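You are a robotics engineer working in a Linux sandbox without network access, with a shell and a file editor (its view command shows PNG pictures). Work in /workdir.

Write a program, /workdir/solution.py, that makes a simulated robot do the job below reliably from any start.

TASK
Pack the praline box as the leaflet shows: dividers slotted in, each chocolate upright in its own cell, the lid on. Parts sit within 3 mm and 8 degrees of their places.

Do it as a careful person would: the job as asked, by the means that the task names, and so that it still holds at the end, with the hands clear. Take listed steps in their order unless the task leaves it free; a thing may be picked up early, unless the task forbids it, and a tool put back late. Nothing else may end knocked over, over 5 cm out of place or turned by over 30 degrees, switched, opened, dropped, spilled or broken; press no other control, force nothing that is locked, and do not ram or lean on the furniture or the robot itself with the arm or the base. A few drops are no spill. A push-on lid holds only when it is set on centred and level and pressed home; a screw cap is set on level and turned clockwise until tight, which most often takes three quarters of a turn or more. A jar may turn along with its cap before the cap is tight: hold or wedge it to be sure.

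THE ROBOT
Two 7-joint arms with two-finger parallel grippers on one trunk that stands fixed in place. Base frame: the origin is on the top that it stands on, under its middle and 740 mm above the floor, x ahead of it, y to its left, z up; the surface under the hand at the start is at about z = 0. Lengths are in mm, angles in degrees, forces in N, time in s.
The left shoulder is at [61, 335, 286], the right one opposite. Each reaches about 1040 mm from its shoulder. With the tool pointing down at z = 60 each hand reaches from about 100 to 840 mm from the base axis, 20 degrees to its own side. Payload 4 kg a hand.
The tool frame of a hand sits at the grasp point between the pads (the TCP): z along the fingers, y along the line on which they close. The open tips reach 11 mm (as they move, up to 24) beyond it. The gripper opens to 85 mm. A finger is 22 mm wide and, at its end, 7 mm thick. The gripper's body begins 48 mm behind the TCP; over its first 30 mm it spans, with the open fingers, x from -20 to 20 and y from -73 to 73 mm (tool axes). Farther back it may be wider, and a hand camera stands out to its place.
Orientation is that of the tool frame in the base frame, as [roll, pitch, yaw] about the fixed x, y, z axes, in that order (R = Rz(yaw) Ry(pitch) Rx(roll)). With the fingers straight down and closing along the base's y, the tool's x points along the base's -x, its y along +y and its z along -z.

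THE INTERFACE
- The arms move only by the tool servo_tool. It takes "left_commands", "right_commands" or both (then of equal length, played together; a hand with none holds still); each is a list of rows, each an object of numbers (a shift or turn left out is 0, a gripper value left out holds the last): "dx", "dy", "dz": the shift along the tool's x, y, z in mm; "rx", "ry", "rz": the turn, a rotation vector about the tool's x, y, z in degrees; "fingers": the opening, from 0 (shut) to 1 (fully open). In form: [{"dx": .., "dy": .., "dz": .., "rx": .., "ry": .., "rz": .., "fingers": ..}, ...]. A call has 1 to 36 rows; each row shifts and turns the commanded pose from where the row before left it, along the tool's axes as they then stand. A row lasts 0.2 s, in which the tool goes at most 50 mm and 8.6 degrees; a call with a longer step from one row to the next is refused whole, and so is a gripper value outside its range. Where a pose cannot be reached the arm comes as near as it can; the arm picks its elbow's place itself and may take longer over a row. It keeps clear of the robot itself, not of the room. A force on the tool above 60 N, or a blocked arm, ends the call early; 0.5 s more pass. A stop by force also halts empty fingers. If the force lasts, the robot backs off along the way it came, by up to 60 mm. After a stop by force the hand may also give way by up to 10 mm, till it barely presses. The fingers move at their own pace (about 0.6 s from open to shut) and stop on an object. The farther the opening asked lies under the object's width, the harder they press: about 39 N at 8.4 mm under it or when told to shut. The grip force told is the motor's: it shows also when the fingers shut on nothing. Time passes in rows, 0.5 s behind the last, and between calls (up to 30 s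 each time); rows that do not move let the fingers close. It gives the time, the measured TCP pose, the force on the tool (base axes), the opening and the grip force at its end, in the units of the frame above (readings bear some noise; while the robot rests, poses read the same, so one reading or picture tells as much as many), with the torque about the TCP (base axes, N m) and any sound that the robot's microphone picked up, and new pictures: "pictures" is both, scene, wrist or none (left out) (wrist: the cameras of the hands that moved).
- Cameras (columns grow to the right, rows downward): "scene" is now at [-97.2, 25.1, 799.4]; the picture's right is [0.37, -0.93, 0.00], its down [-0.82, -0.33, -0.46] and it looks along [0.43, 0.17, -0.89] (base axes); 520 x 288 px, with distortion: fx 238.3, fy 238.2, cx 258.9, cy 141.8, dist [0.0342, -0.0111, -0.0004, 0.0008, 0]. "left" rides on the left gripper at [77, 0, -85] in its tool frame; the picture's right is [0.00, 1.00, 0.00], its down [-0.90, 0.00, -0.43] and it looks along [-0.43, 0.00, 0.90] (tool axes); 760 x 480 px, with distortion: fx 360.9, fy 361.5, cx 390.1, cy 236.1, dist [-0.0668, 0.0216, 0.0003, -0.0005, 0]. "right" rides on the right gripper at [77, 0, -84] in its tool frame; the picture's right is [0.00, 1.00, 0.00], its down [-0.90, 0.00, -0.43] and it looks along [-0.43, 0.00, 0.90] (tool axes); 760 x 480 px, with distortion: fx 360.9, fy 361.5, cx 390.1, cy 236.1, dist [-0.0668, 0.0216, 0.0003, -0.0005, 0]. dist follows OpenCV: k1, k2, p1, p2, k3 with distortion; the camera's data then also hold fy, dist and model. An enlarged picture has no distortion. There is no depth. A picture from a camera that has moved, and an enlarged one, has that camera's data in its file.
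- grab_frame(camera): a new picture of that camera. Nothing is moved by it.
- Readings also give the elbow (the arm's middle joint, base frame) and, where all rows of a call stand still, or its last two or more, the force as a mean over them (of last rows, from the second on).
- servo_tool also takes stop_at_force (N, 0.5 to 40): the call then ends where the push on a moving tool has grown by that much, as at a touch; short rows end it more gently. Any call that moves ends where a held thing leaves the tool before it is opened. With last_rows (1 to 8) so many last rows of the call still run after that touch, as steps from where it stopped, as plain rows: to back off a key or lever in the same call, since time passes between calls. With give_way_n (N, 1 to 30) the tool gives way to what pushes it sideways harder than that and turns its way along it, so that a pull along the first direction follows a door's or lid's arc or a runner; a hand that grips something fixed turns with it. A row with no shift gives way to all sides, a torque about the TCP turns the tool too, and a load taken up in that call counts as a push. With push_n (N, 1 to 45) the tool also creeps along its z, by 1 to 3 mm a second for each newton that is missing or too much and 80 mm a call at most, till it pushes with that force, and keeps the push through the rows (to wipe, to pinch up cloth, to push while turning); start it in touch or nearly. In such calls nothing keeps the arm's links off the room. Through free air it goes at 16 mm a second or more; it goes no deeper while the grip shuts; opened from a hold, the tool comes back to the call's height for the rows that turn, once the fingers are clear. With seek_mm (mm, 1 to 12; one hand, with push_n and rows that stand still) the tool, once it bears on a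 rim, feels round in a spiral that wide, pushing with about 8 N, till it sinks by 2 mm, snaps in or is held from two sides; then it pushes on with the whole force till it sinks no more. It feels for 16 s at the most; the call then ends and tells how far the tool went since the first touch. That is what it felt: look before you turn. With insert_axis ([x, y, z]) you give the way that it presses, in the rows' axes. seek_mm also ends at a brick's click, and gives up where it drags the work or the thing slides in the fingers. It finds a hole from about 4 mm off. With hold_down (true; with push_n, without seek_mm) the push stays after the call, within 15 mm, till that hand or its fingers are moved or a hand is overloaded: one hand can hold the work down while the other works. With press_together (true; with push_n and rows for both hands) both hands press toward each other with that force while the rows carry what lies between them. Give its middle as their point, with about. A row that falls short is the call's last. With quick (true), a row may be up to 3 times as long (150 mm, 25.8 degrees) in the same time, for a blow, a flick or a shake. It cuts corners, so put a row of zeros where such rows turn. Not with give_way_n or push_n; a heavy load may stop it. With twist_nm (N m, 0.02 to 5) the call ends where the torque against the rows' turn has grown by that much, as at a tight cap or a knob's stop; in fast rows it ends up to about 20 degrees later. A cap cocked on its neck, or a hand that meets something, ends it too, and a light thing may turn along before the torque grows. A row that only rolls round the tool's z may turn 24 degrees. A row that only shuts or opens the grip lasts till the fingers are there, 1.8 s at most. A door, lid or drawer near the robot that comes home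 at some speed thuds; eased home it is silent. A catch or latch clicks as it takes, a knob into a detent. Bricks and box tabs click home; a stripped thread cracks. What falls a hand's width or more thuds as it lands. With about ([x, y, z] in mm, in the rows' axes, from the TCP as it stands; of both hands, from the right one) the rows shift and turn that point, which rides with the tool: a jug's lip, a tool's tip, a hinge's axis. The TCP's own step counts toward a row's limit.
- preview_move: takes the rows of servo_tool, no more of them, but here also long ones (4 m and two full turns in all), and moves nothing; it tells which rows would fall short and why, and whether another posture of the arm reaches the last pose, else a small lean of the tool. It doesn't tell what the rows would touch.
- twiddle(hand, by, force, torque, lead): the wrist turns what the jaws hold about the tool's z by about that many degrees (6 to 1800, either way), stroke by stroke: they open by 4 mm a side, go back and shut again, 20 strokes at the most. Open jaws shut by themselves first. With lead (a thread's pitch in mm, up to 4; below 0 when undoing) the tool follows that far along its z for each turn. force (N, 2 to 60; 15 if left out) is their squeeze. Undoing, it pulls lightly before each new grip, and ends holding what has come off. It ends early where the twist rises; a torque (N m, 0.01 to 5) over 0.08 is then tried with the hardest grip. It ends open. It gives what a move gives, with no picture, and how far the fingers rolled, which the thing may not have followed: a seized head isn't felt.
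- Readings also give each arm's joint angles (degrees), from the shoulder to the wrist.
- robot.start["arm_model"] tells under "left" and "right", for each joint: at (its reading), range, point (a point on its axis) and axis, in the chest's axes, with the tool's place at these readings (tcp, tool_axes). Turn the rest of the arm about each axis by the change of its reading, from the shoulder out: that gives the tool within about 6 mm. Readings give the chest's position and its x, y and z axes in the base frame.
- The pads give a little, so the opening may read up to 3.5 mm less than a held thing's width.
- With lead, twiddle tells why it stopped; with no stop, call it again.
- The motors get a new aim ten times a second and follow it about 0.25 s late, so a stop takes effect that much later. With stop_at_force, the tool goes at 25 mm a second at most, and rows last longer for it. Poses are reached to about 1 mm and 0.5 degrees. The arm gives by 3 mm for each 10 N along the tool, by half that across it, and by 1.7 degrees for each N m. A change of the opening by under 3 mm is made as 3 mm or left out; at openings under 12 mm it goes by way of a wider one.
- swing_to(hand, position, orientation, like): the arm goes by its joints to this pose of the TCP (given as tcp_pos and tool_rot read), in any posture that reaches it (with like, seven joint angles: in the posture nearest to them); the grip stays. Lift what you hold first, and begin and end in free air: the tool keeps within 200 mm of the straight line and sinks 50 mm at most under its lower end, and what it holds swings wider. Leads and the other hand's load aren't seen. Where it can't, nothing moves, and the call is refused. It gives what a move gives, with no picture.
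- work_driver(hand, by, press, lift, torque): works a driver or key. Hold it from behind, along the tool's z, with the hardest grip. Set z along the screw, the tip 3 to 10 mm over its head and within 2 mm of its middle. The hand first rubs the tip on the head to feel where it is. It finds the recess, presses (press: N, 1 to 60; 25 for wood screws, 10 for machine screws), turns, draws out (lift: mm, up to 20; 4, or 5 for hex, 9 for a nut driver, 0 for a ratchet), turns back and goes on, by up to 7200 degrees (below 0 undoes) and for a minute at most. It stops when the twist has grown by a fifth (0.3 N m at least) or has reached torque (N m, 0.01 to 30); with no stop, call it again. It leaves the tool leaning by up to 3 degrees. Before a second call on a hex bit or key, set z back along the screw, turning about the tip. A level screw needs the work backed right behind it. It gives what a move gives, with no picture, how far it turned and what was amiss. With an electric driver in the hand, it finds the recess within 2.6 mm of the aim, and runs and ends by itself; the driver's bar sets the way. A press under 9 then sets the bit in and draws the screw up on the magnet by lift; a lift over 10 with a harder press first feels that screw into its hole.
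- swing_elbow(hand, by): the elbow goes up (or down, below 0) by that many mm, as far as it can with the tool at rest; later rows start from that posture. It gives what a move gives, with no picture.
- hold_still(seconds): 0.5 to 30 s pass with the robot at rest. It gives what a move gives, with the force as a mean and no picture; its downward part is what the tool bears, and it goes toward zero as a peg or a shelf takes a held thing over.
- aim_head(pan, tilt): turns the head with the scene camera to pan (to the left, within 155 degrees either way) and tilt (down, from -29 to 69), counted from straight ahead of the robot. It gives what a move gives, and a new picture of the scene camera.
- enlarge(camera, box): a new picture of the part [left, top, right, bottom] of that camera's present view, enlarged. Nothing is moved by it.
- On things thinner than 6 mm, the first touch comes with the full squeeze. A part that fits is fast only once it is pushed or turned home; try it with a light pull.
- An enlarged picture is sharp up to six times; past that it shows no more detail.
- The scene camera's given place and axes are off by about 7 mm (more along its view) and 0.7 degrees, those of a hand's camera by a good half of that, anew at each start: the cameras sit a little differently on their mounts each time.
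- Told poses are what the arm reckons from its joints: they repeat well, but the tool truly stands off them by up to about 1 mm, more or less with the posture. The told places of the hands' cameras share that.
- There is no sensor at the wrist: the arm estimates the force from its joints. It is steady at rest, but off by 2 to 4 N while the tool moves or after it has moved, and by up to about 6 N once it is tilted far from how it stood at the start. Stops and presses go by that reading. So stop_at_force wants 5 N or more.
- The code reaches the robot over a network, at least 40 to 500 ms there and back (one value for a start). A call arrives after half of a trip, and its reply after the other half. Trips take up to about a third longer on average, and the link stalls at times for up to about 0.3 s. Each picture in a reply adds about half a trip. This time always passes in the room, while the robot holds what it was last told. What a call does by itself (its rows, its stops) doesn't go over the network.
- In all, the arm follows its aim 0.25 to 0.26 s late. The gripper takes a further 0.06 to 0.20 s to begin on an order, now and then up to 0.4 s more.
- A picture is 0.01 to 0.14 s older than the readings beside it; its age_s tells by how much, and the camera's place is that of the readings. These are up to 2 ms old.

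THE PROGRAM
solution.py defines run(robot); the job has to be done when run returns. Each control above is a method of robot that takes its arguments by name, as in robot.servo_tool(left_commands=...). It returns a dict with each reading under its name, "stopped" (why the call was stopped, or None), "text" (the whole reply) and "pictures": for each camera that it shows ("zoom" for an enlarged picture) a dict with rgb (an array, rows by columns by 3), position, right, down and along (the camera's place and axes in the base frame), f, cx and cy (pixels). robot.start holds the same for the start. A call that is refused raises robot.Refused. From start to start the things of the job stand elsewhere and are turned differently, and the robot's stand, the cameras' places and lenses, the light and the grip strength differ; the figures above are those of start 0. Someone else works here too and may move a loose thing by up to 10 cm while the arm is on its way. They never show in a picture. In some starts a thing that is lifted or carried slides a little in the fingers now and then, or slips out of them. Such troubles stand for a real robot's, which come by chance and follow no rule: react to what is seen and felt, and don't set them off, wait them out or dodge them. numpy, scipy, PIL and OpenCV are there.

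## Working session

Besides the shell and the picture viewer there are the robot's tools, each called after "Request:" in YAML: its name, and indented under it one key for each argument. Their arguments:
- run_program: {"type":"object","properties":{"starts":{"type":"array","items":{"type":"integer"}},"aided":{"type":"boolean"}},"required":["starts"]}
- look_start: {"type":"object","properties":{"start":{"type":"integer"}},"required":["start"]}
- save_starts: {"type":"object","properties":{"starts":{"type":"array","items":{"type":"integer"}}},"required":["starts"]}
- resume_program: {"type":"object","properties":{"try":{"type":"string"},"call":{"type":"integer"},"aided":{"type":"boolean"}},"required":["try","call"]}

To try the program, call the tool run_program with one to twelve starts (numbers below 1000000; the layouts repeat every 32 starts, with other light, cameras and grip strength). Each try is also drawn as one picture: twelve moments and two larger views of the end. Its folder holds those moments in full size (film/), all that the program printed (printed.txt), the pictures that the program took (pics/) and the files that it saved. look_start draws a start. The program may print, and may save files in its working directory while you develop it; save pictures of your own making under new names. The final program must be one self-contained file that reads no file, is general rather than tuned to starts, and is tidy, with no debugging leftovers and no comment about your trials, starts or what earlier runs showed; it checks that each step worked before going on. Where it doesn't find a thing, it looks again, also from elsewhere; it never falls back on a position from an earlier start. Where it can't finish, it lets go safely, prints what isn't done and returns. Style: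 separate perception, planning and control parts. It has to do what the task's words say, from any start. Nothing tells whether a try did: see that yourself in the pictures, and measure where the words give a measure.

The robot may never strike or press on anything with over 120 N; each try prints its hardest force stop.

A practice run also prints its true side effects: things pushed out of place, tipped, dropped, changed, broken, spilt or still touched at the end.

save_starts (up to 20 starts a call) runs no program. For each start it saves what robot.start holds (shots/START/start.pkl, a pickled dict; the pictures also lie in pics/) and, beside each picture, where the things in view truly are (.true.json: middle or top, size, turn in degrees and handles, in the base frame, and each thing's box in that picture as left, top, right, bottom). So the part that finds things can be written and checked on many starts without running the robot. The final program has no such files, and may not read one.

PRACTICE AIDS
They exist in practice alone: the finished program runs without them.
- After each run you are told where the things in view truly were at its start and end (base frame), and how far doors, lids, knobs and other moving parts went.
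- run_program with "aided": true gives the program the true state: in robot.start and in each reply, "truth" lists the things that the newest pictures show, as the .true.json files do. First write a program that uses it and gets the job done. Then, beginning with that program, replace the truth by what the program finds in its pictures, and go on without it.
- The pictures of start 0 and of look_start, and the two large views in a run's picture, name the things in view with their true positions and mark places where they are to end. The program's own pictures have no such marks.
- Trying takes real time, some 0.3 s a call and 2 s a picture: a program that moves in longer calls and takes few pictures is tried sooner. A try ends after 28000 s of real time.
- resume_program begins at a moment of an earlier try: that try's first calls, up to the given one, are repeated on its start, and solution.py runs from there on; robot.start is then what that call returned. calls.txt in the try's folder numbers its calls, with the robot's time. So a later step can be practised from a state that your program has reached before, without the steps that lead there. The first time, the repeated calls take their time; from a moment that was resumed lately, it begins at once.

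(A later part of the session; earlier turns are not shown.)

```bash
cd /workdir && sed -n 420,880p solution.py
```

```text
def lid_edges(view, lid):
    """The lid's outline, and the borders of the ribbons where the bow does not hide them."""
    camera, lines = lid.into(view.camera.origin), []
    for axis in (0, 1):
        for sign in (1, -1):
            normal, tangent = sign * np.eye(3)[axis], np.eye(3)[1 - axis]
            height = 0.0 if camera @ normal > LID_HALF[axis] else LID_HEIGHT
            for side in (tangent, -tangent):
                edge = normal * LID_HALF[axis] + height * UP
                lines.append((edge + 14 * side, edge + (LID_HALF[1 - axis] - 5) * side, normal))
                border = normal * RIBBON_WIDTH / 2 + LID_HEIGHT * UP
                lines.append((border + BOW_REACH[1 - axis] * side, border + (LID_HALF[1 - axis] - 4) * side, -normal))
    return Edges.along(lines, 4.0)


def match_lid(view, lid, reach):
    return EdgeMatch(view, lid, lid_edges(view, lid), reach, REDDER, leaves_teal, bias=0.2)


def fit_lid(view, guess, reaches=(14, 6, 2.5), freedoms=LEVEL):
    return fit_frame(guess, lambda lid, reach: [match_lid(view, lid, reach)], reaches, freedoms)


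def fit_loose_lid(view, guess, reaches=(24, 10, 4, 2.5)):
    """The lid at any height, and level unless the picture shows a clear tilt."""
    level, support = fit_lid(view, guess, reaches, LEVEL_AT_ANY_HEIGHT)
    tilted, tilted_support = fit_lid(view, level, (6, 4, 2.5), FREE)
    return (tilted, tilted_support) if level.gap(tilted)[1] > 2.5 and tilted_support > support else (level, support)


def fit_held_lid(view, guess):
    """The lid in the fingers, where it may have slid down or tilted."""
    guesses = [guess.raised(-slide) for slide in np.arange(-4, 17, 1.5)]
    guesses.sort(key=lambda lid: -match_lid(view, lid, 4).support(lid, 3.0))
    return max((fit_loose_lid(view, lid, (6, 4, 2.5)) for lid in guesses[:3]), key=lambda fit: fit[1])


def lid_corners(lid):
    return lid.out([[*((LID_HALF + 1) * (x, y)), z] for x in (-1, 1) for y in (-1, 1) for z in (0, LID_HEIGHT)])


def find_lid(view):
    """The lid with its open side down."""
    fits = [fit_loose_lid(view, frame.nudged([0, 0, BOARD_Z, 0, 0, quarter]))
            for frame, teal in teal_squares(view, BOARD_Z + LID_HEIGHT - 4, 20.0) if teal > 0.4 for quarter in (0, 90)]
    lid, support = max(fits, key=lambda fit: fit[1], default=(None, 0))
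    return lid if support > 0.55 and -20 < lid.origin[2] < RIM_Z + 20 else None


def leaves_warm(before, after):
    return before[..., 0] > 1.25 * before[..., 2] + 6


def strip_edges(view, strip, kind, sunk):
    """A strip's sides and its two ends; its lowest millimetres may be sunk out of sight."""
    camera = strip.into(view.camera.origin)
    half = np.array([STRIP_LENGTH[kind], STRIP_THICKNESS]) / 2
    lines = []
    for axis, span in ((1, half[0] - 3), (0, 0.3)):
        for sign in (1, -1):
            normal, tangent = sign * np.eye(3)[axis], np.eye(3)[1 - axis]
            middle = normal * half[axis] + (sunk if camera @ normal > half[axis] else STRIP_HEIGHT) * UP
            lines.append((middle - span * tangent, middle + span * tangent, normal))
    return Edges.along(lines[:2], 3.0), Edges.along(lines[2:3], 0.3), Edges.along(lines[3:], 0.3)


def end_shifts(view, strip, ends, reach, mix, plausible):
    """How far along its length each end of a strip lies from the model's, where the picture shows it."""
    shifts = []
    for edges in ends:
        match = EdgeMatch(view, strip, edges, reach, mix, plausible)
        here, ahead = match.misfit(strip), match.misfit(strip.nudged([1, 0, 0, 0, 0, 0]))
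        shifts.append(float(np.median(here / (here - ahead))) if match.found.mean() > 0.7 else None)
    return shifts


def fit_standing_strip(view, guess, kind):
    """A strip in its groove, found by its colour; or None."""
    def edges(strip):
        return strip_edges(view, strip, kind, BOARD_Z - GROOVE_Z)

    def sides(strip, reach):
        return [EdgeMatch(view, strip, edges(strip)[0], reach, BLUE_OVER_RED, leaves_warm)]

    strip, _ = fit_frame(guess, sides, (20, 6, 4), (1, 5))
    shifts = [shift for shift in end_shifts(view, strip, edges(strip)[1:], 32, BLUE_OVER_RED, leaves_warm)
              if shift is not None]
    if not shifts or np.ptp(shifts) > 5:
        return None
    strip = strip.nudged([np.mean(shifts), 0, 0, 0, 0, 0])
    return strip if sides(strip, 4)[0].support(strip, 2.0) > 0.6 else None


def fit_held_strip(view, guess, kind):
    """A strip in the fingers, seen edge on and fitted sideways only; or None."""
    def sides(strip, reach):
        return [EdgeMatch(view, strip, strip_edges(view, strip, kind, 0.0)[0], reach, BLUE + BLUE_OVER_RED, leaves_warm)]

    strip, support = fit_frame(guess, sides, (8, 3, 2.5), (1, 5))
    return strip if support > 0.35 else None


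def fit_held_ends(view, strip, kind):
    """The held strip, moved along itself as its nearer end shows, and lowered if both ends show that it has slid."""
    camera = strip.into(view.camera.origin)
    slopes = (np.array([0.5, -0.5]) * STRIP_LENGTH[kind] - camera[0]) / (camera[2] - STRIP_HEIGHT)
    shifts = end_shifts(view, strip, strip_edges(view, strip, kind, 0.0)[1:], 24, BLUE + BLUE_OVER_RED, leaves_warm)
    (near_slope, near), (far_slope, far) = sorted(zip(slopes, shifts), key=lambda end: abs(end[0]))
    if near is None:
        return strip
    lift = 0.0 if far is None else (far - near) / (far_slope - near_slope)
    lift = lift if lift < -1.5 else 0.0
    return strip.nudged([near - lift * near_slope, 0, lift, 0, 0, 0])


def find_strips(view):
    """Kind, rough frame and apparent width of each strip that lies whole in the picture."""
    step = 1.0
    points, colours, seen = view.table_chart(BOARD_Z + 6, step)
    classes = colour_classes(colours)
    marked = (standing_out(colours, step) | classes["gold"]) & seen & ~classes["teal"]
    cut_off = cv2.dilate((~seen).astype(np.uint8), disc(5)) > 0
    found = []
    for inside, frame, length, width in patches(cv2.morphologyEx(marked.astype(np.uint8), cv2.MORPH_CLOSE, disc(9)), points):
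        red, green, blue = colours[inside].T
        warm = red - blue > 0.15 * red + 3
        kind = "long" if np.sum((green - blue)[warm]) > 0.5 * np.sum((red - blue)[warm]) else "short"
        vivid = classes["gold" if kind == "long" else "brown"][inside].sum() > 0.25 * warm.sum()
        if (warm.sum() * step ** 2 > 200 and -6 < length - STRIP_LENGTH[kind] < 18 and width < (28 if vivid else 10)
                and not cut_off[inside].any()):
            found.append((kind, frame.raised(GROOVE_Z), width))
    return found


def praline_edges(view, praline, kind):
    sight = np.array([0, 0, 11.0]) - praline.into(view.camera.origin)
    sight /= np.linalg.norm(sight)
    first = np.cross(sight, np.eye(3)[np.argmin(np.abs(sight))])
    first /= np.linalg.norm(first)
    angles = np.radians(np.arange(0, 360, 7.5))[:, None]
    outward = np.cos(angles) * first + np.sin(angles) * np.cross(sight, first)
    level = np.linalg.norm(outward[:, :2], axis=1, keepdims=True) + 1e-9
    profile = np.array(PROFILES[kind])
    radius, height = profile[np.argmax(level * profile[:, 0] + outward[:, 2:] * profile[:, 1], axis=1)].T
    return Edges(np.c_[outward[:, :2] / level * radius[:, None], height], np.cross(sight, outward), outward)


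def snap_praline(view, guess, kind, radius):
    """The place near the guess where the picture darkens most across the whole outline."""
    edges = praline_edges(view, guess, kind)
    pixels = view.project(guess.out(edges.points))
    normals = view.project(guess.out(edges.points + 0.5 * edges.outward)) - pixels
    normals /= np.linalg.norm(normals, axis=1, keepdims=True)
    steps = np.linspace(-radius, radius, 33)
    shifts = np.array([(x, y, 0.0) for x in steps for y in steps])
    middle = guess.out(11 * UP)
    moved = pixels + (view.project(middle + shifts) - view.project(middle))[:, None]
    (inner, seen), (outer, _) = view.sample(moved - 0.8 * normals), view.sample(moved + 1.6 * normals)
    contrast = np.clip(np.log((outer[..., 2] + 8) / (inner[..., 2] + 8)), 0, 0.3) * seen
    return guess.shifted(shifts[np.argmax(contrast.sum(axis=1))])


def fit_praline(view, guess, kind, radius=8.0):
    def match(praline, reach):
        return [EdgeMatch(view, praline, praline_edges(view, praline, kind), reach, BLUE)]

    return fit_frame(snap_praline(view, guess, kind, radius), match, (2.5, 2.0), (0, 1))


def praline_kind(view, praline):
    """What the colours in the middle of a praline say that it is."""
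    points, colours, seen = view.chart(praline.raised(19), 24, 24, 0.5)
    radius = np.linalg.norm(points - praline.raised(19).origin, axis=2)
    inside, around = radius < 11, (radius > 20) & (radius < 24)
    if seen[inside].mean() < 0.9:
        return None
    classes = colour_classes(colours)
    share = {name: mask[inside].mean() for name, mask in classes.items()}
    if classes["teal"][around].mean() > 0.35:
        return None
    for kind, colour in (("cherry", "red"), ("pistachio", "green"), ("foil", "gold")):
        if share[colour] > 0.3:
            return kind
    if 0.04 < share["nut"] < 0.45 and share["cream"] < 0.3:
        return "hazelnut"
    stripes = dark_lines(colours, 0.5)[radius < 7].mean()
    return "white" if share["cream"] > 0.35 and stripes > 0.08 else None


def is_bare(view, cell):
    """Whether the plain floor shows in the middle of a cell."""
    _, colours, seen = view.chart(cell, 11, 11, 0.5)
    grey = cv2.GaussianBlur(colours.mean(axis=2), (0, 0), 1.0)
    return bool(seen.all() and np.abs(cv2.Laplacian(grey, cv2.CV_32F, ksize=5)).max() < 4 * grey.mean())


def find_pralines(view, height=TRAY_Z):
    """Kind, frame and support of each praline in the picture, taken to stand at this height."""
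    step = 1.0
    points, colours, seen = view.table_chart(height + 15, step)
    marked = (standing_out(colours, step) | dark_lines(colours, step)) & seen
    marked = cv2.morphologyEx(marked.astype(np.uint8), cv2.MORPH_CLOSE, disc(11))
    ring = disc(57).astype(np.float32) - np.pad(disc(45), 6)
    score = (cv2.filter2D(marked.astype(np.float32), -1, disc(27) / disc(27).sum())
             - cv2.filter2D(marked.astype(np.float32), -1, ring / ring.sum()))
    found = []
    for _ in range(24):
        peak = np.unravel_index(np.argmax(score), score.shape)
        if score[peak] < 0.3:
            break
        cv2.circle(score, (int(peak[1]), int(peak[0])), int(26 / step), 0, -1)
        praline = snap_praline(view, Frame([*points[peak][:2], height]), "cherry", 5.0)
        kind = praline_kind(view, praline)
        if kind:
            praline, support = fit_praline(view, praline, kind, 3.0)
            if support > 0.45:
                found.append((kind, praline, support))
    return found


def refit(view, guess, kind):
    """A part that stands about where it is guessed, measured from close by; or None."""
    if kind in STRIP_LENGTH:
        return fit_standing_strip(view, guess, kind)
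    if kind == "lid":
        lid, support = fit_loose_lid(view, guess)
        return lid if support > 0.6 else None
    praline, support = fit_praline(view, guess, kind, 12.0)
    return praline if support > 0.5 and praline_kind(view, praline) == kind else None


class Sightings:
    """The loose parts as last seen: kind, frame and how steeply the camera looked at them."""

    def __init__(self):
        self.parts = []

    def of(self, kind):
        return [frame for name, frame, _ in self.parts if name == kind]

    def forget(self, frame, within=14):
        self.parts = [part for part in self.parts if np.linalg.norm(part[1].origin - frame.origin) > within]

    def update(self, view, box):
        def steepness(frame):
            sight = view.camera.origin - frame.origin
            return sight[2] / np.linalg.norm(sight)

        def in_plain_view(kind, frame):
            reach = 20 if kind in PROFILES else 85
            points = frame.out([[reach * x, (reach if kind == "lid" else 20) * y, 18] for x in (-1, 0, 1) for y in (-1, 1)])
            return steepness(frame) > 0.85 and view.sample(view.project(points)[None])[1].all()

        lid = find_lid(view)
        seen = [(kind, frame) for kind, frame, _ in find_strips(view) + find_pralines(view)]
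        seen = [(kind, frame) for kind, frame in seen if steepness(frame) > 0.7 and on_table(frame)
                and not any(covers(square, frame) for square in (box, lid) if square is not None)]
        seen += [("lid", lid)] if lid is not None else []
        kept = [part for part in self.parts if not in_plain_view(*part[:2])]
        for kind, frame in seen:
            same = [part for part in kept if part[0] == kind and np.linalg.norm(part[1].origin - frame.origin) < 18]
            if all(steepness(frame) > steep - 0.05 for _, _, steep in same):
                kept = [part for part in kept if part not in same] + [(kind, frame, steepness(frame))]
        self.parts = kept


def on_table(frame):
    return -20 < frame.origin[0] < 580 and abs(frame.origin[1]) < 830


def covers(square, frame):
    """Whether a frame lies within the box or the lid."""
    return bool(np.all(np.abs(square.into(frame.origin)[:2]) < LID_HALF + 3))


def strip_half(kind):
    return np.array([STRIP_LENGTH[kind], STRIP_THICKNESS, STRIP_HEIGHT]) / 2


def corners(half):
    return half * np.array(list(product((1, -1), repeat=3)))


class Silhouette:
    """Where a picture has the colour of one kind of strip; the known strips are left out of it."""

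    def __init__(self, view, kind, known=()):
        self.mask = colour_classes(cv2.GaussianBlur(view.rgb, (0, 0), 0.7))["gold" if kind == "long" else "brown"]
        self.view = copy.copy(view)
        self.view.free = view.free.copy()
        for name, strip in known:
            self.view.hide(strip.out(corners(strip_half(name) + 1.3) + STRIP_HEIGHT / 2 * UP))
        self.view.rgb = np.dstack([100 * self.mask, 100 * cv2.dilate(self.mask.astype(np.uint8), disc(3)),
                                   np.zeros_like(self.mask)]).astype(np.float32)

    def votes(self, points):
        """For an array of points: 1 where they have the colour, -1 where not, 0 where they are out of sight."""
        colours, seen = self.view.sample(self.view.project(points))
        return np.where(colours[..., 1] > 50, 1, -1) * seen

    def overlap(self, middle, half):
        """Pixels of a bar about this frame that have the colour, less those that do not."""
        outline = self.view.project(middle.out(corners(half)))
        covered = np.zeros_like(self.view.free)
        cv2.fillConvexPoly(covered, cv2.convexHull(np.round(outline * 8).astype(np.int32)), 1, shift=3)
        inside = self.mask[(covered & self.view.free) > 0]
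        return 2 * int(inside.sum()) - inside.size

    def match(self, middle, half, reach):
        """The outline of a bar about this frame, matched to the border of the colour."""
        camera, lines = middle.into(self.view.camera.origin), []
        for along, first, second in ((0, 1, 2), (1, 2, 0), (2, 0, 1)):
            for signs in product((1, -1), repeat=2):
                normals = np.eye(3)[[first, second]] * np.array(signs)[:, None]
                if np.sum(normals @ camera > half[[first, second]]) == 1:
                    centre, span = normals.sum(axis=0) * half, 0.85 * np.eye(3)[along] * half
                    lines.append((centre - span, centre + span, normals.sum(axis=0)))
        return self.border(middle, lines, reach)

    def border(self, frame, lines, reach):
        return EdgeMatch(self.view, frame, Edges.along(lines, 3.0), reach, np.array([-1.0, 0, 0]))


def strip_lift(views, seat, kind):
    """How far the higher half of a strip stands over its seat, from pictures on both its sides; inf if not there."""
    lifts = {1: [], -1: []}
    for view in views:
        silhouette, side = Silhouette(view, kind), np.sign(seat.into(view.camera.origin)[1]) * np.eye(3)[1]
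        for end, (outward, height) in product(lifts, ((side, 0.0), (-side, STRIP_HEIGHT))):
            edge = outward * STRIP_THICKNESS / 2 + height * UP
            match = silhouette.border(seat, [(edge + [12 * end, 0, 0], edge + [60 * end, 0, 0], outward)], 7)
            here, higher = match.misfit(seat), match.misfit(seat.raised(1))
            lifts[end].append(np.median(here / (here - higher)) if match.found.mean() > 0.3 else np.inf)
    return max(np.median(values) for values in lifts.values()) if views else np.inf


def likeliest_bar(points, length, random):
    """The middle and direction of a bar of this length that takes in most points, and which points these are."""
    def members(centre, way):
        along = (points - centre) @ way
        near = np.sum((points - centre) ** 2, axis=1) - along ** 2 < 10 ** 2
        return near & (np.abs(along - np.median(along[near])) < length / 2 + 12), along

    def worth(bar):
        inside, along = members(*bar)
        return np.minimum(np.bincount(((along[inside] - along[inside].min()) // 6).astype(int)), 25).sum()

    pairs = [(start, end - start) for start, end in points[random.integers(len(points), size=(400, 2))]]
    bars = [(start, span / np.linalg.norm(span)) for start, span in pairs if 40 < np.linalg.norm(span) < length]
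    if not bars:
        return None
    centre, way = max(bars, key=worth)
    for _ in range(2):
        inside, _ = members(centre, way)
        centre = points[inside].mean(axis=0)
        way = np.linalg.svd(points[inside] - centre, full_matrices=False)[2][0]
    inside, along = members(centre, way)
    return centre + way * np.mean(np.percentile(along[inside], [1, 99])), way, inside


def fit_bar(silhouettes, centre, way, kind):
    """The frame about a strip's middle that suits the pictures best, with its overlap and its support."""
    def fit(roll, sunk):
        def overlap(frame):
            return sum(silhouette.overlap(frame, half) for silhouette in silhouettes)

        def matches(frame, reach):
            return [silhouette.match(frame, half, reach) for silhouette in silhouettes]

        half = strip_half(kind) - sunk / 2 * UP
        freedoms = UNROLLED if sunk else FREE
        middle = fit_frame(level.nudged([0, 0, 0, roll, 0, 0]), matches, (14, 8, 4), freedoms)[0]
        middle = max((middle.nudged([along, 0, 0, 0, 0, 0]) for along in range(-36, 37, 3)), key=overlap)
        middle = fit_frame(middle, matches, (4, 2.5), freedoms)[0]
        support = np.median([match.support(middle, 1.5) for match in matches(middle, 2.5)])
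        return middle.nudged([0, 0, -sunk / 2, 0, 0, 0]), overlap(middle), support

    level = Frame(centre, about_z(bearing(way)) @ about_y(-np.degrees(np.arcsin(way[2]))))
    fits = [fit(roll, 0.0) for roll in (0, 45, 90, 135)] + [fit(0, BOARD_Z - GROOVE_Z)]
    return max(fits, key=lambda result: result[1])


def notch_side(silhouettes, middle, kind):
    """1 or -1 as the notches open toward the frame's z or away from it; 0 if the pictures do not show it."""
    pitch = PITCH[1] if kind == "long" else PITCH[0]
    points = middle.out([[(end * pitch / 2 + x, 0, side * z) for end in (1, -1) for x in np.arange(-4, 4.1, 0.5)
                          for z in (4, 5.5, 7)] for side in (1, -1)])
    gaps = 0
    for silhouette in silhouettes:
        sight = middle.into(silhouette.view.camera.origin)
        if abs(sight[1]) > 0.6 * np.linalg.norm(sight):
            colours, seen = silhouette.view.sample(silhouette.view.project(points))
            gaps += np.diff(np.sum((colours[..., 0] < 50) * seen, axis=1))[0]
    return -np.sign(gaps) if abs(gaps) > 12 else 0


def squared_up(middle):
    """The frame of a strip that nearly lies flat or stands on edge, rolled to do so exactly."""
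    roll = wrap(np.degrees(np.arctan2(middle.axes[2, 1], middle.axes[2, 2])), 90)
    return middle.nudged([0, 0, 0, -roll, 0, 0]) if abs(roll) < (14 if abs(middle.axes[2, 2]) > 0.7 else 22) else middle


def ribbons(lid):
    """The lid's ribbons as the flat strips that they look like."""
    return [("long", (lid @ Frame.flat(0, 0, LID_HEIGHT - 1, yaw)).nudged([0, STRIP_HEIGHT / 2, 0, 90, 0, 0]))
            for yaw in (0, 90)]


def near_strip(strip, kind, points, margin):
    return np.all(np.abs(strip.into(points) - STRIP_HEIGHT / 2 * UP) < strip_half(kind) + margin, axis=-1)


def find_strips_anyhow(views, place, kind, known=()):
    """The strips of a kind round a place besides the known ones, however they lie, from pictures on all sides."""
    silhouettes = [Silhouette(view, kind, known) for view in views]
    x, y, z = np.meshgrid(np.arange(-150, 151, 2.0), np.arange(-150, 151, 2.0), np.arange(1, 100, 2.0), indexing="ij")
    points = np.stack([x + place[0], y + place[1], z], -1).reshape(len(x), -1, 3)
    votes = np.array([silhouette.votes(points) for silhouette in silhouettes])
    points = points[(np.sum(votes > 0, axis=0) >= 3) & (votes.sum(axis=0) >= 2)]
    for name, strip in known:
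        points = points[~near_strip(strip, name, points, 3.0)]
    random, fits = np.random.default_rng(0), []
    for _ in range(5):
        bar = likeliest_bar(points, STRIP_LENGTH[kind], random) if len(points) > 150 else None
        if bar is None:
            break
        middle, overlap, support = fit_bar(silhouettes, *bar[:2], kind)
        top = notch_side(silhouettes, middle, kind) * (1 if kind == "long" else -1)
        turned = (middle.axes[2, 2] if abs(middle.axes[2, 2]) > 0.9 or not top else top) < 0
        strip = squared_up(middle.nudged([0, 0, 0, 180 * turned, 0, 0])).nudged([0, 0, -STRIP_HEIGHT / 2, 0, 0, 0])
        points = points[~bar[2] & ~near_strip(strip, kind, points, 5.0)]
        if support > 0.45:
            fits.append((overlap, strip))
    strips = list(known)
    for _, strip in sorted(fits, key=lambda fit: -fit[0]):
        probes = strip.out([[along, 0, STRIP_HEIGHT / 2] for along in (-25, 25)])
        if not any(near_strip(other, name, probes, 3.0).all() for name, other in strips):
            strips.append((kind, strip))
    return [strip for _, strip in strips[len(known):]]


def in_groove(strip):
    return abs(strip.origin[2] - GROOVE_Z) < 2.5 and strip.axes[2, 2] > np.cos(np.radians(3))


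def neighbours(strip, others):
    """Of roughly known strips, those in the grooves beside a well measured one, placed by the grooves' pitch."""
    grooves = {}
    for kind, other in others:
        along, aside, _ = strip.into(other.origin)
        if abs(along) < 20 and abs(wrap(aside, GROOVE_PITCH)) < 11 and abs(wrap(other.yaw - strip.yaw, 180)) < 6:
            grooves[round(aside / GROOVE_PITCH)] = kind
    return [(kind, strip.nudged([0, count * GROOVE_PITCH, 0, 0, 0, 0])) for count, kind in grooves.items() if count]


# ==============================================================================================================
# Planning
# ==============================================================================================================

UPPER_ARM, FOREARM, WRIST_TO_TCP = 420.8, 314.3, 309.5
COLUMN_RADIUS = 52.0
```

```bash
cd /workdir && sed -n 880,1330p solution.py
```

```text
COLUMN_RADIUS = 52.0
HAND_SPHERES = np.array([
    [0, 45, -62, 28], [0, -45, -62, 28], [0, 0, -100, 48], [-35, 0, -95, 28],
    [72, 20, -100, 26], [72, -20, -100, 26], [0, 0, -165, 48], [0, 0, -235, 48], [0, 0, -310, 50]], float)


def distance_to_segment(points, start, end):
    along = end - start
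    share = np.clip((points - start) @ along / (along @ along), 0, 1)
    return np.linalg.norm(points - start - share[:, None] * along, axis=1)


class ArmModel:
    """One arm with its elbow straight up: joint angles, reach and clearance for a tool pose."""

    def __init__(self, start, side):
        chest = Frame(start["chest position"], np.array(start["chest axes"]).T)
        feet = {name: chest.out(arm["point"][0]) * [1, 1, 0] for name, arm in start["arm_model"].items()}
        self.sign = 1.0 if side == "left" else -1.0
        self.shoulder = feet[side] + chest.origin[2] * UP
        self.columns = [(foot, foot + 330 * UP, COLUMN_RADIUS + 8) for foot in feet.values()]
        self.columns += [(foot + 350 * UP, foot + 520 * UP, 85.0) for name, foot in feet.items() if name != side]
        self.columns.append((np.array([-35.0, 0, 0]), np.array([-35.0, 0, 800]), 35.0))
        self.keep_out = None
        self.load = np.zeros((0, 4))
        self.missed = []

    def wrist(self, pose):
        """Azimuth and radius of the wrist about the shoulder, and its height over it."""
        offset = pose.out([0, 0, -WRIST_TO_TCP]) - self.shoulder
        return bearing(offset), np.hypot(offset[0], offset[1]), offset[2]

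    def joints(self, pose):
        azimuth, radius, height = self.wrist(pose)
        cosine = (radius ** 2 + height ** 2 - UPPER_ARM ** 2 - FOREARM ** 2) / (2 * UPPER_ARM * FOREARM)
        bend = np.arccos(np.clip(cosine, -1, 1))
        lift = np.arctan2(radius, height) - np.arctan2(FOREARM * np.sin(bend), UPPER_ARM + FOREARM * np.cos(bend))
        bend, lift = np.degrees([bend, lift])
        hand = (about_z(azimuth) @ about_y(lift + bend)).T @ pose.axes @ about_z(180)
        twist, roll = self.sign * bearing(hand[:, 2]), self.sign * bearing([-hand[2, 0], hand[2, 1]])
        nod = np.degrees(np.arccos(np.clip(hand[2, 2], -1, 1)))
        if nod < 12:
            twist, roll = 0.0, wrap(twist + roll)
        return np.array([-self.sign * azimuth, lift, 0.0, bend, twist, nod, roll])

    def clearance(self, pose, joints):
        """Least gap from the hand and its load to the robot's columns, its own upper arm and the keep-out."""
        spheres = np.vstack([HAND_SPHERES, self.load])
        centres, radii = pose.out(spheres[:, :3]), spheres[:, 3]
        elbow = self.shoulder + about_z(-self.sign * joints[0]) @ about_y(joints[1]) @ (UPPER_ARM * UP)
        gaps = [distance_to_segment(centres, start, end) - radii - radius
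                for start, end, radius in self.columns + [(self.shoulder, elbow, COLUMN_RADIUS)]]
        if self.keep_out is not None:
            gaps.append(self.keep_out(centres) - radii)
        return min(np.min(gap) for gap in gaps)

    def strain(self, pose):
        """0 for an easy pose, growing toward the limits; 1 or more counts as out of reach."""
        joints = self.joints(pose)
        nearness = [(abs(joints[0]) - 120) / 40, (joints[3] - 132) / 11.5, (42 - joints[3]) / 24,
                    (abs(joints[4]) - 60) / 50, min((24 - joints[5]) / 19, 0.88), (joints[5] - 100) / 13,
                    (abs(joints[6]) - 148) / 20, (20 - self.clearance(pose, joints)) / 20]
        return max(0.0, *nearness) ** 2

    def setbacks_near(self, pose):
        """A cost for being like poses that have not worked out, whatever their height."""
        gaps = [pose.gap(other.raised(pose.origin[2] - other.origin[2])) for other in self.missed]
        return sum(np.exp(-(distance / 20) ** 2 - (angle / 6) ** 2) + 0.5 * (distance < 90 and angle < 14)
                   for distance, angle in gaps)

    def arc(self, start, goal, bulge):
        """Poses round the shoulder from start to goal that keep the last joint off its stop."""
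        def polar(pose):
            azimuth, radius, _ = self.wrist(pose)
            joints = self.joints(pose)
            roll = -self.sign * (joints[6] + joints[4] * np.cos(np.radians(joints[5])))
            return np.array([azimuth, radius, pose.tips[2], roll + wrap(pose.yaw - azimuth - roll), pose.lean])

        first, last = polar(start), polar(goal)
        change = last - first
        length = np.linalg.norm([np.radians(change[0]) * (max(first[1], last[1]) + abs(bulge)),
                                 abs(change[1]) + np.pi * abs(bulge), change[2]])
        count = int(max(length / 42, np.hypot(change[0] + change[3], change[4]) / 7.5, abs(change[3]) / 9)) + 1
        poses = []
        for share in np.arange(1, count) / count:
            azimuth, radius, height, yaw, lean = first + share * change
            radius += bulge * np.sin(np.pi * share)
            pose = tool_pose([0, 0, height], azimuth + yaw, lean)
            shift = self.shoulder + about_z(azimuth)[:, 0] * radius - pose.out([0, 0, -WRIST_TO_TCP])
            poses.append(pose.shifted(shift * [1, 1, 0]))
        return poses + [goal]

    def route(self, start, goal, cruise):
        """Up to the cruising height of the fingertips, across on the easiest arc, and down to the goal."""
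        best = None
        for extra in (0, 120, 260):
            ends = [pose.raised(max(0.0, cruise + extra - pose.tips[2])) for pose in (start, goal)]
            allowed = max(0.7, *(self.strain(pose) + 0.02 for pose in ends))
            for bulge in (0, 50, -50, 110, -110):
                poses = self.arc(*ends, bulge)
                worst = max(self.strain(pose) for pose in poses)
                if best is None or worst < best[0]:
                    best = (worst, [ends[0]] + poses + [goal])
                if worst <= min(allowed, 1.0):
                    return best[1]
        return best[1]


CAMERA_IN_TOOL = np.array([77.0, 0.0, -85.0])
CLEAR_SIGHT = np.array([-0.276, 0.0, 0.961])   # from the camera, just past the fingertips
PRALINE_GRIP, PINCH_HEIGHT = 7.0, 20.0         # fingertips over a praline's foot
DIAGONALS = (42, -42)                          # tool yaws that close along a cell's diagonals
LEANS = (0, 5, -5, 10, -10, 15, -15, 20, -20, 25, 30, 35, 40)


def leaflet_keep_out(box):
    """Distance to the space behind the box in which the leaflet leans back."""
    def distance(points):
        ahead, aside, height = points[:, 0] - box.origin[0], np.abs(points[:, 1] - box.origin[1]), points[:, 2]
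        foot = 125 + 0.3 * np.maximum(aside - 200, 0)
        return np.maximum.reduce([0.95 * (foot - ahead) + 0.31 * height, height - 275, aside - 345])

    return distance


def viewing_pose(point, distance, yaw, lean):
    pose = tool_pose([0, 0, 0], yaw, lean)
    return pose.shifted(point - pose.out(CAMERA_IN_TOOL + distance * CLEAR_SIGHT))


def easiest_view(model, point, distance, yaws):
    poses = [viewing_pose(point, distance, yaw, lean) for yaw in yaws for lean in (14, 7, 0, -8, -16, 22)]
    return min(poses, key=lambda pose: model.strain(pose) + 0.004 * abs(pose.lean - 14))


def views_of(point, eye):
    """Tool poses with the camera at this offset from a point and the point in plain view, each with a cost."""
    options = []
    for yaw in range(0, 360, 30):
        ahead, _, height = eye @ about_z(yaw)
        for change in (0, -5, 6, -10):
            pose = tool_pose([0, 0, 0], yaw, 14 - np.degrees(np.arctan2(ahead, height)) + change)
            options.append((pose.shifted(point + eye - pose.out(CAMERA_IN_TOOL)),
                            0.02 * abs(change) + 0.004 * abs(pose.lean - 10)))
    return options


def eyes_all_round():
    return [230 * UP] + [about_z(yaw) @ [110, 0, 210] for yaw in range(0, 360, 60)]


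def calibration_poses(model, box):
    """Views of the box from all round, near and far, in the middle and at the sides of the picture."""
    middle = box.out(RIM_Z * UP)
    azimuth = bearing(middle - model.shoulder)
    return [easiest_view(model, middle + about_z(azimuth + yaw)[:, 1] * aside, distance, [azimuth + yaw])
            for yaw, distance, aside in ((-95, 175, 0), (-40, 260, 90), (-10, 260, -110), (10, 175, 0),
                                         (40, 260, 110), (95, 175, 0))]


def lookouts(model, low):
    """Poses from which this arm's half of the table is searched."""
    if low:
        spots = [(x, y, 180) for y in (90, 290, 490, 690) for x in (120, 250, 380)]
    else:
        spots = [(340, 190, 310), (170, 190, 310), (170, 550, 310), (340, 550, 310)]
    poses = [min((tool_pose([x, model.sign * y, z], yaw, lean) for yaw in (0, 45, -45, 90, -90) for lean in (13, 0)),
                 key=lambda pose: model.strain(pose) + 0.002 * abs(pose.yaw) + 0.01 * (13 - pose.lean))
             for x, y, z in spots]
    return [pose for pose in poses if model.strain(pose) < 0.9]


def parking_pose(model):
    return tool_pose([200, model.sign * 660, 320], model.sign * 60)


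def corner_drop(lean):
    """How far a leaning pad's corner lies under the middle of its tip."""
    return 11 * abs(np.sin(np.radians(lean)))


def strip_grips(kind):
    """Tool poses in a standing strip's frame, each with a cost; a short strip's keep clear of the long strips."""
    depth = BOARD_Z + 1.8 - GROOVE_Z
    return [(tool_pose([offset, 0, depth + corner_drop(lean)], 0, lean),
             0.012 * abs(lean - 4) + 0.012 * abs(offset) + 0.3 * (offset < 0))
            for lean in LEANS for offset in ((0, 15, -15, 30, -30, 40, -40, 49, -49) if kind == "long" else (0, 44, -44))]


def edge_grips(strip):
    """Tool poses in a fallen strip's frame that take its long edges with the pads' corners, each with a cost."""
    roll = 90 * np.sign(strip.axes[2, 1])
    return [(Frame([offset, 0, STRIP_HEIGHT / 2], turn([-roll, 0, 0])) @ tool_pose(corner_drop(lean) * UP, yaw, lean),
             0.015 * abs(offset) + 0.015 * (abs(lean) - 12))
            for offset in (0, 42, -42, 52, -52) for yaw in (0, 180) for lean in (12, -12, 20, -20)]


def praline_grips():
    return [(tool_pose([0, 0, PRALINE_GRIP + corner_drop(lean)], 0, lean), 0.02 * abs(lean)) for lean in LEANS]


def pinches(cell, yaw):
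    """Tool poses in the box's frame that take a praline's cap along one of its cell's diagonals, each with a cost."""
    return [(cell_frame(cell) @ tool_pose([0, 0, PINCH_HEIGHT + 0.3 * corner_drop(lean)], yaw + flip, lean), 0.05 * abs(lean))
            for flip in (0, 180) for lean in (0, 5, -5, 10, -10)]


def lid_grips():
    return [(tool_pose([0, 0, LID_HEIGHT + 2.5 + corner_drop(lean)], 90, lean), 0.02 * abs(lean - 4))
            for lean in LEANS if abs(lean) <= 20]


def load_spheres(kind):
    """Spheres about the parts of a held thing that stand out from the hand, in its own frame."""
    if kind == "lid":
        return np.array([[x * 55, y * 60, 10, 30] for x in (-1, 1) for y in (-1, 1)], float)
    if kind in STRIP_LENGTH:
        return np.array([[x, 0, 9, 10] for x in (-68, -40, 40, 68)], float)
    return np.zeros((0, 4))


def slot_frame(kind, sign):
    """A seated strip's frame in the box's."""
    if kind == "long":
        return Frame.flat(sign * PITCH[0] / 2, 0, FLOOR_Z, 90)
    return Frame.flat(0, sign * PITCH[1] / 2, FLOOR_Z, 0)


def strip_over(kind, along, aside, height, dip=0.0):
    """A strip's frame in its slot's, given by the lower corner of its end on the camera's side, which may dip."""
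    corner = Frame([STRIP_LENGTH[kind] / 2, 0, 0])
    return corner @ Frame([along, aside, height - FLOOR_Z], about_y(dip)) @ corner.inverse()


def cell_frame(cell):
    return Frame([*(PITCH * cell), FLOOR_Z])


def cell_goals(cell):
    """A praline's frames in the box's with which the fingers, once opened, stay inside the walls."""
    outline = np.array([[x * half, y * reach, 0] for half, reach in ((11, 23), (4, 31)) for x in (-1, 1) for y in (-1, 1)])
    goals = [cell_frame(cell).nudged([0, 0, 0, 0, 0, yaw]) for yaw in (0, 25, 42, 65, 90, 115, 138, 155)]
    goals = [goal for goal in goals if np.all(np.abs(goal.out(outline)[:, :2]) < BOX_HALF - WALL - 1)]
    return turns(goals)


def turns(frames, step=180):
    """The frames, turned by every multiple of the step."""
    return [frame.nudged([0, 0, 0, 0, 0, yaw]) for frame in frames for yaw in range(0, 360, step)]


def way_out(pose):
    """The steepest direction in which the open fingers leave what stands between them."""
    way = UP - pose.axes[2, 1] * pose.axes[:, 1]
    return way / np.linalg.norm(way)


@cache
def finger_points(opening, closed):
    """Points on the fingers and their links, and on their tips' way as they close, in the tool's frame."""
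    section = [(out, max(0.0, 0.75 * (out - 7.5))) for out in np.arange(15.5, (closed - opening) / 2 - 1, -2.0)]
    section += [(0, 9), (0, 20), (8, 20), (16, 13), (16, 20), (0, 35), (18, 35)]
    return np.array([[x, side * (opening / 2 + out), TIP - back]
                     for x in np.linspace(-11, 11, 11) for out, back in section for side in (1, -1)])


class Obstacles:
    """Blocks that the fingers keep clear of: the table, the box, and parts given by kind and frame."""

    def __init__(self, box, parts):
        self.blocks = [(Frame([0, 0, -50]), [2000, 2000, 49]), (box, [*BOX_HALF, FLOOR_Z - 1])]
        for axis, sign in product((0, 1), (1, -1)):
            normal = np.eye(3)[axis]
            half = np.append(BOX_HALF, RIM_Z) * (1 - normal) + 3.5 * normal
            self.blocks.append((box @ Frame(sign * (BOX_HALF[axis] - 3.5) * normal), half))
        for kind, frame in parts:
            half = ([STRIP_LENGTH[kind] / 2, STRIP_THICKNESS / 2, STRIP_HEIGHT - 1] if kind in STRIP_LENGTH
                    else [*LID_HALF, LID_HEIGHT - 2] if kind == "lid" else [13.5, 13.5, 23])
            self.blocks += [(frame, half)] + [(frame, BOW_REACH)] * (kind == "lid")

    def gap(self, points, radii=0.0):
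        return min(np.min(np.linalg.norm(np.maximum(np.abs(frame.into(points)) - half, 0), axis=1) - radii)
                   for frame, half in self.blocks)

    def cost(self, pose, jaws):
        """The cost of going down to this pose: more for narrow gaps and low places, infinite where it cannot be."""
        if pose.axes[2, 2] > -np.cos(np.radians(52)) or self.gap(pose.out(HAND_SPHERES[:, :3]), HAND_SPHERES[:, 3]) < 0:
            return np.inf
        points = pose.out(finger_points(*jaws))
        gap = self.gap(np.vstack([points + back * way_out(pose) for back in (0, 12, 24)]))
        return max(0.0, 1 - gap / 5) + 0.03 * max(0.0, BOARD_Z - pose.tips[2]) if gap > 0.3 else np.inf


class Transfer:
    """A way to carry a part: the arm, the tool's pose in the part's frame, and the part's goal."""

    def __init__(self, side, part, grip, goal, cost):
        self.side, self.part, self.grip, self.goal, self.cost = side, part, grip, goal, cost


class Handover:
    """One arm's transfer of a strip to a meeting, and the other's from there."""

    def __init__(self, give, take, meeting, cost):
        self.give, self.take, self.meeting, self.cost = give, take, meeting, cost


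class Slide:
    """A way to move a strip with the shut fingers pressed on it: the arm, the tool's pose, and the shift."""

    def __init__(self, side, pose, shift, cost):
        self.side, self.pose, self.shift, self.cost = side, pose, shift, cost


def effort(model, pose):
    """The cost of going down to this pose; infinite where the arm cannot."""
    strain = max(model.strain(pose), model.strain(pose.raised(50)))
    return strain + model.setbacks_near(pose) if strain < 1 else np.inf


def cheapest(options):
    return min((option for option in options if np.isfinite(option.cost)), key=lambda option: option.cost, default=None)


def plan_transfer(models, side_costs, parts, grips, goals, box, hindrance):
    """The cheapest transfer of one of the parts to one of the goals in the box's frame, or None."""
    options = []
    for grip, grip_cost in grips:
        hindered = [(hindrance(part, part @ grip), part) for part in parts]
        for side, model in models.items():
            pick, part = min(((cost + effort(model, part @ grip), part) for cost, part in hindered), key=lambda pair: pair[0])
            if np.isfinite(pick):
                options += [Transfer(side, part, grip, goal,
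                                     side_costs[side] + grip_cost + pick + effort(model, box @ goal @ grip))
                            for goal in goals]
    return cheapest(options)


def hands_gap(first, second):
    """The least gap between two hands at these poses, with their fingers a little open."""
    fingers = finger_points(26, 26)[::7]
    spheres = np.vstack([HAND_SPHERES, np.c_[fingers, np.full(len(fingers), 4.0)]])
    distances = np.linalg.norm(first.out(spheres[:, :3])[:, None] - second.out(spheres[:, :3]), axis=2)
    return np.min(distances - spheres[:, 3] - spheres[:, 3:])


def meetings(taker):
    """A strip's frames between the arms, with its top edge tilted toward the arm that is to take it."""
    return turns([Frame([x, y, 170], about_z(yaw) @ turn([-45 * taker.sign, 0, 0]))
                  for x in (330, 400) for y in (-110, 0, 110) for yaw in (0, 30, -30)])


def plan_handover(models, strip, kind, slots, box, obstacles):
    """The cheapest handover that brings a flat strip to one of the slots, or None."""
    pairs = []
    for (giver, taker), part in product((("left", "right"), ("right", "left")), turns([strip])):
        picks = [Transfer(giver, part, grip, None, cost + effort(models[giver], part @ grip)
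                          + obstacles.cost(part @ grip, EDGE_JAWS)) for grip, cost in edge_grips(part)]
        drops = [Transfer(taker, None, grip, slot, cost + effort(models[taker], box @ slot @ grip))
                 for grip, cost in strip_grips(kind) for slot in slots]
        pairs += [pair for pair in product(picks, drops) if np.isfinite(pair[0].cost + pair[1].cost)]
    options = []
    for give, take in sorted(pairs, key=lambda pair: pair[0].cost + pair[1].cost):
        if hands_gap(give.grip, take.grip) > 4:
            for meeting in meetings(models[take.side]):
                poses = [(models[transfer.side], meeting @ transfer.grip) for transfer in (give, take)]
                if all(pose.axes[2, 2] < 0 for _, pose in poses):
                    cost = give.cost + take.cost + sum(effort(model, pose) + 0.005 * abs(pose.yaw) for model, pose in poses)
                    options.append(Handover(give, take, meeting, cost))
        if len(options) > 700:
            break
    return cheapest(options)


def trouble_to_take(models, strip, kind, obstacles):
    """The least cost at which a hand gets at a strip, by its faces or by its edges."""
    grips = [(part @ grip, cost, JAWS[kind]) for part in turns([strip]) for grip, cost in strip_grips(kind)]
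    grips += [(strip @ grip, cost, EDGE_JAWS) for grip, cost in edge_grips(strip)]
    costs = [(cost + obstacles.cost(pose, jaws), pose) for pose, cost, jaws in grips]
    return min((cost + effort(model, pose) for cost, pose in costs if np.isfinite(cost) for model in models.values()),
               default=np.inf)


def plan_slide(models, side_costs, strip, kind, obstacles):
    """The cheapest slide after which a hemmed-in strip is clearly easier to take, or None."""
    before = trouble_to_take(models, strip, kind, obstacles)
    if before < 1.0 or abs(strip.axes[2, 2]) > 0.9:
        return None
    level = Frame.flat(*strip.out(STRIP_HEIGHT / 2 * UP), strip.yaw)
    body = strip.out([[x * (STRIP_LENGTH[kind] / 2 - 3), 0, z] for x in np.linspace(-1, 1, 61) for z in (4.5, 13.5)]) + 2 * UP
    presses = [(level @ tool_pose([0, aside, 2 + corner_drop(lean)], yaw, lean), 0.04 * abs(aside) + 0.03 * abs(lean))
               for aside in (0, 4, -4, 8, -8) for yaw in (0, 90, 180, 270) for lean in (0, 10, -10, 20, -20)]
    options = []
    for sign, step in product((1, -1), ([0, 14, 0], [0, 26, 0], [50, 0, 0], [72, 0, 0], [95, 0, 0])):
        shift = sign * level.axes @ step
        if obstacles.gap(np.vstack([body + share * shift for share in np.linspace(0.2, 1, 13)])) == 0:
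            continue
        after = trouble_to_take(models, strip.shifted(shift), kind, obstacles)
        for pose, cost in presses if after < before - 0.4 else []:
            poses = [pose.shifted(share * shift) for share in (0, 0.5, 1)]
            cost += 2 * after + 0.004 * max(step) + max(obstacles.cost(there, (0, 0)) for there in poses)
            options += [Slide(side, pose, shift, cost + side_costs[side] + max(effort(model, there) for there in poses))
                        for side, model in models.items() if np.isfinite(cost)]
    return cheapest(options)


def lid_shift(lid, place):
    """The shift that takes the lid out of the fingers' way at a place beside it, or None if there is no need."""
    local = lid.into(place)[:2]
    beyond = np.append(local - np.clip(local, -LID_HALF, LID_HALF), 0)
    gap = np.linalg.norm(beyond)
    return -(28 - gap) / gap * (lid.axes @ beyond) * [1, 1, 0] if 0 < gap < 22 else None


# ==============================================================================================================
# Control
# ==============================================================================================================

class Setback(Exception):
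    """A step did not work out; it can be tried again."""


class Slipped(Setback):
    """The part has left the fingers."""


class Missing(Setback):
    """The part is not found standing where it was looked for."""


class Hindered(Setback):
    """The open fingers have met something on their way down to a place."""

    def __init__(self, place):
        super().__init__("the fingers met something")
        self.place = place


TROUBLES = (Setback, ValueError, cv2.error)   # the last two come from pictures that no fit makes sense of


class Link:
    """The robot and its latest readings."""

    def __init__(self, robot):
        self.robot = robot
        self.readings = robot.start

    def call(self, name, **arguments):
        try:
            reply = getattr(self.robot, name)(**arguments)
```

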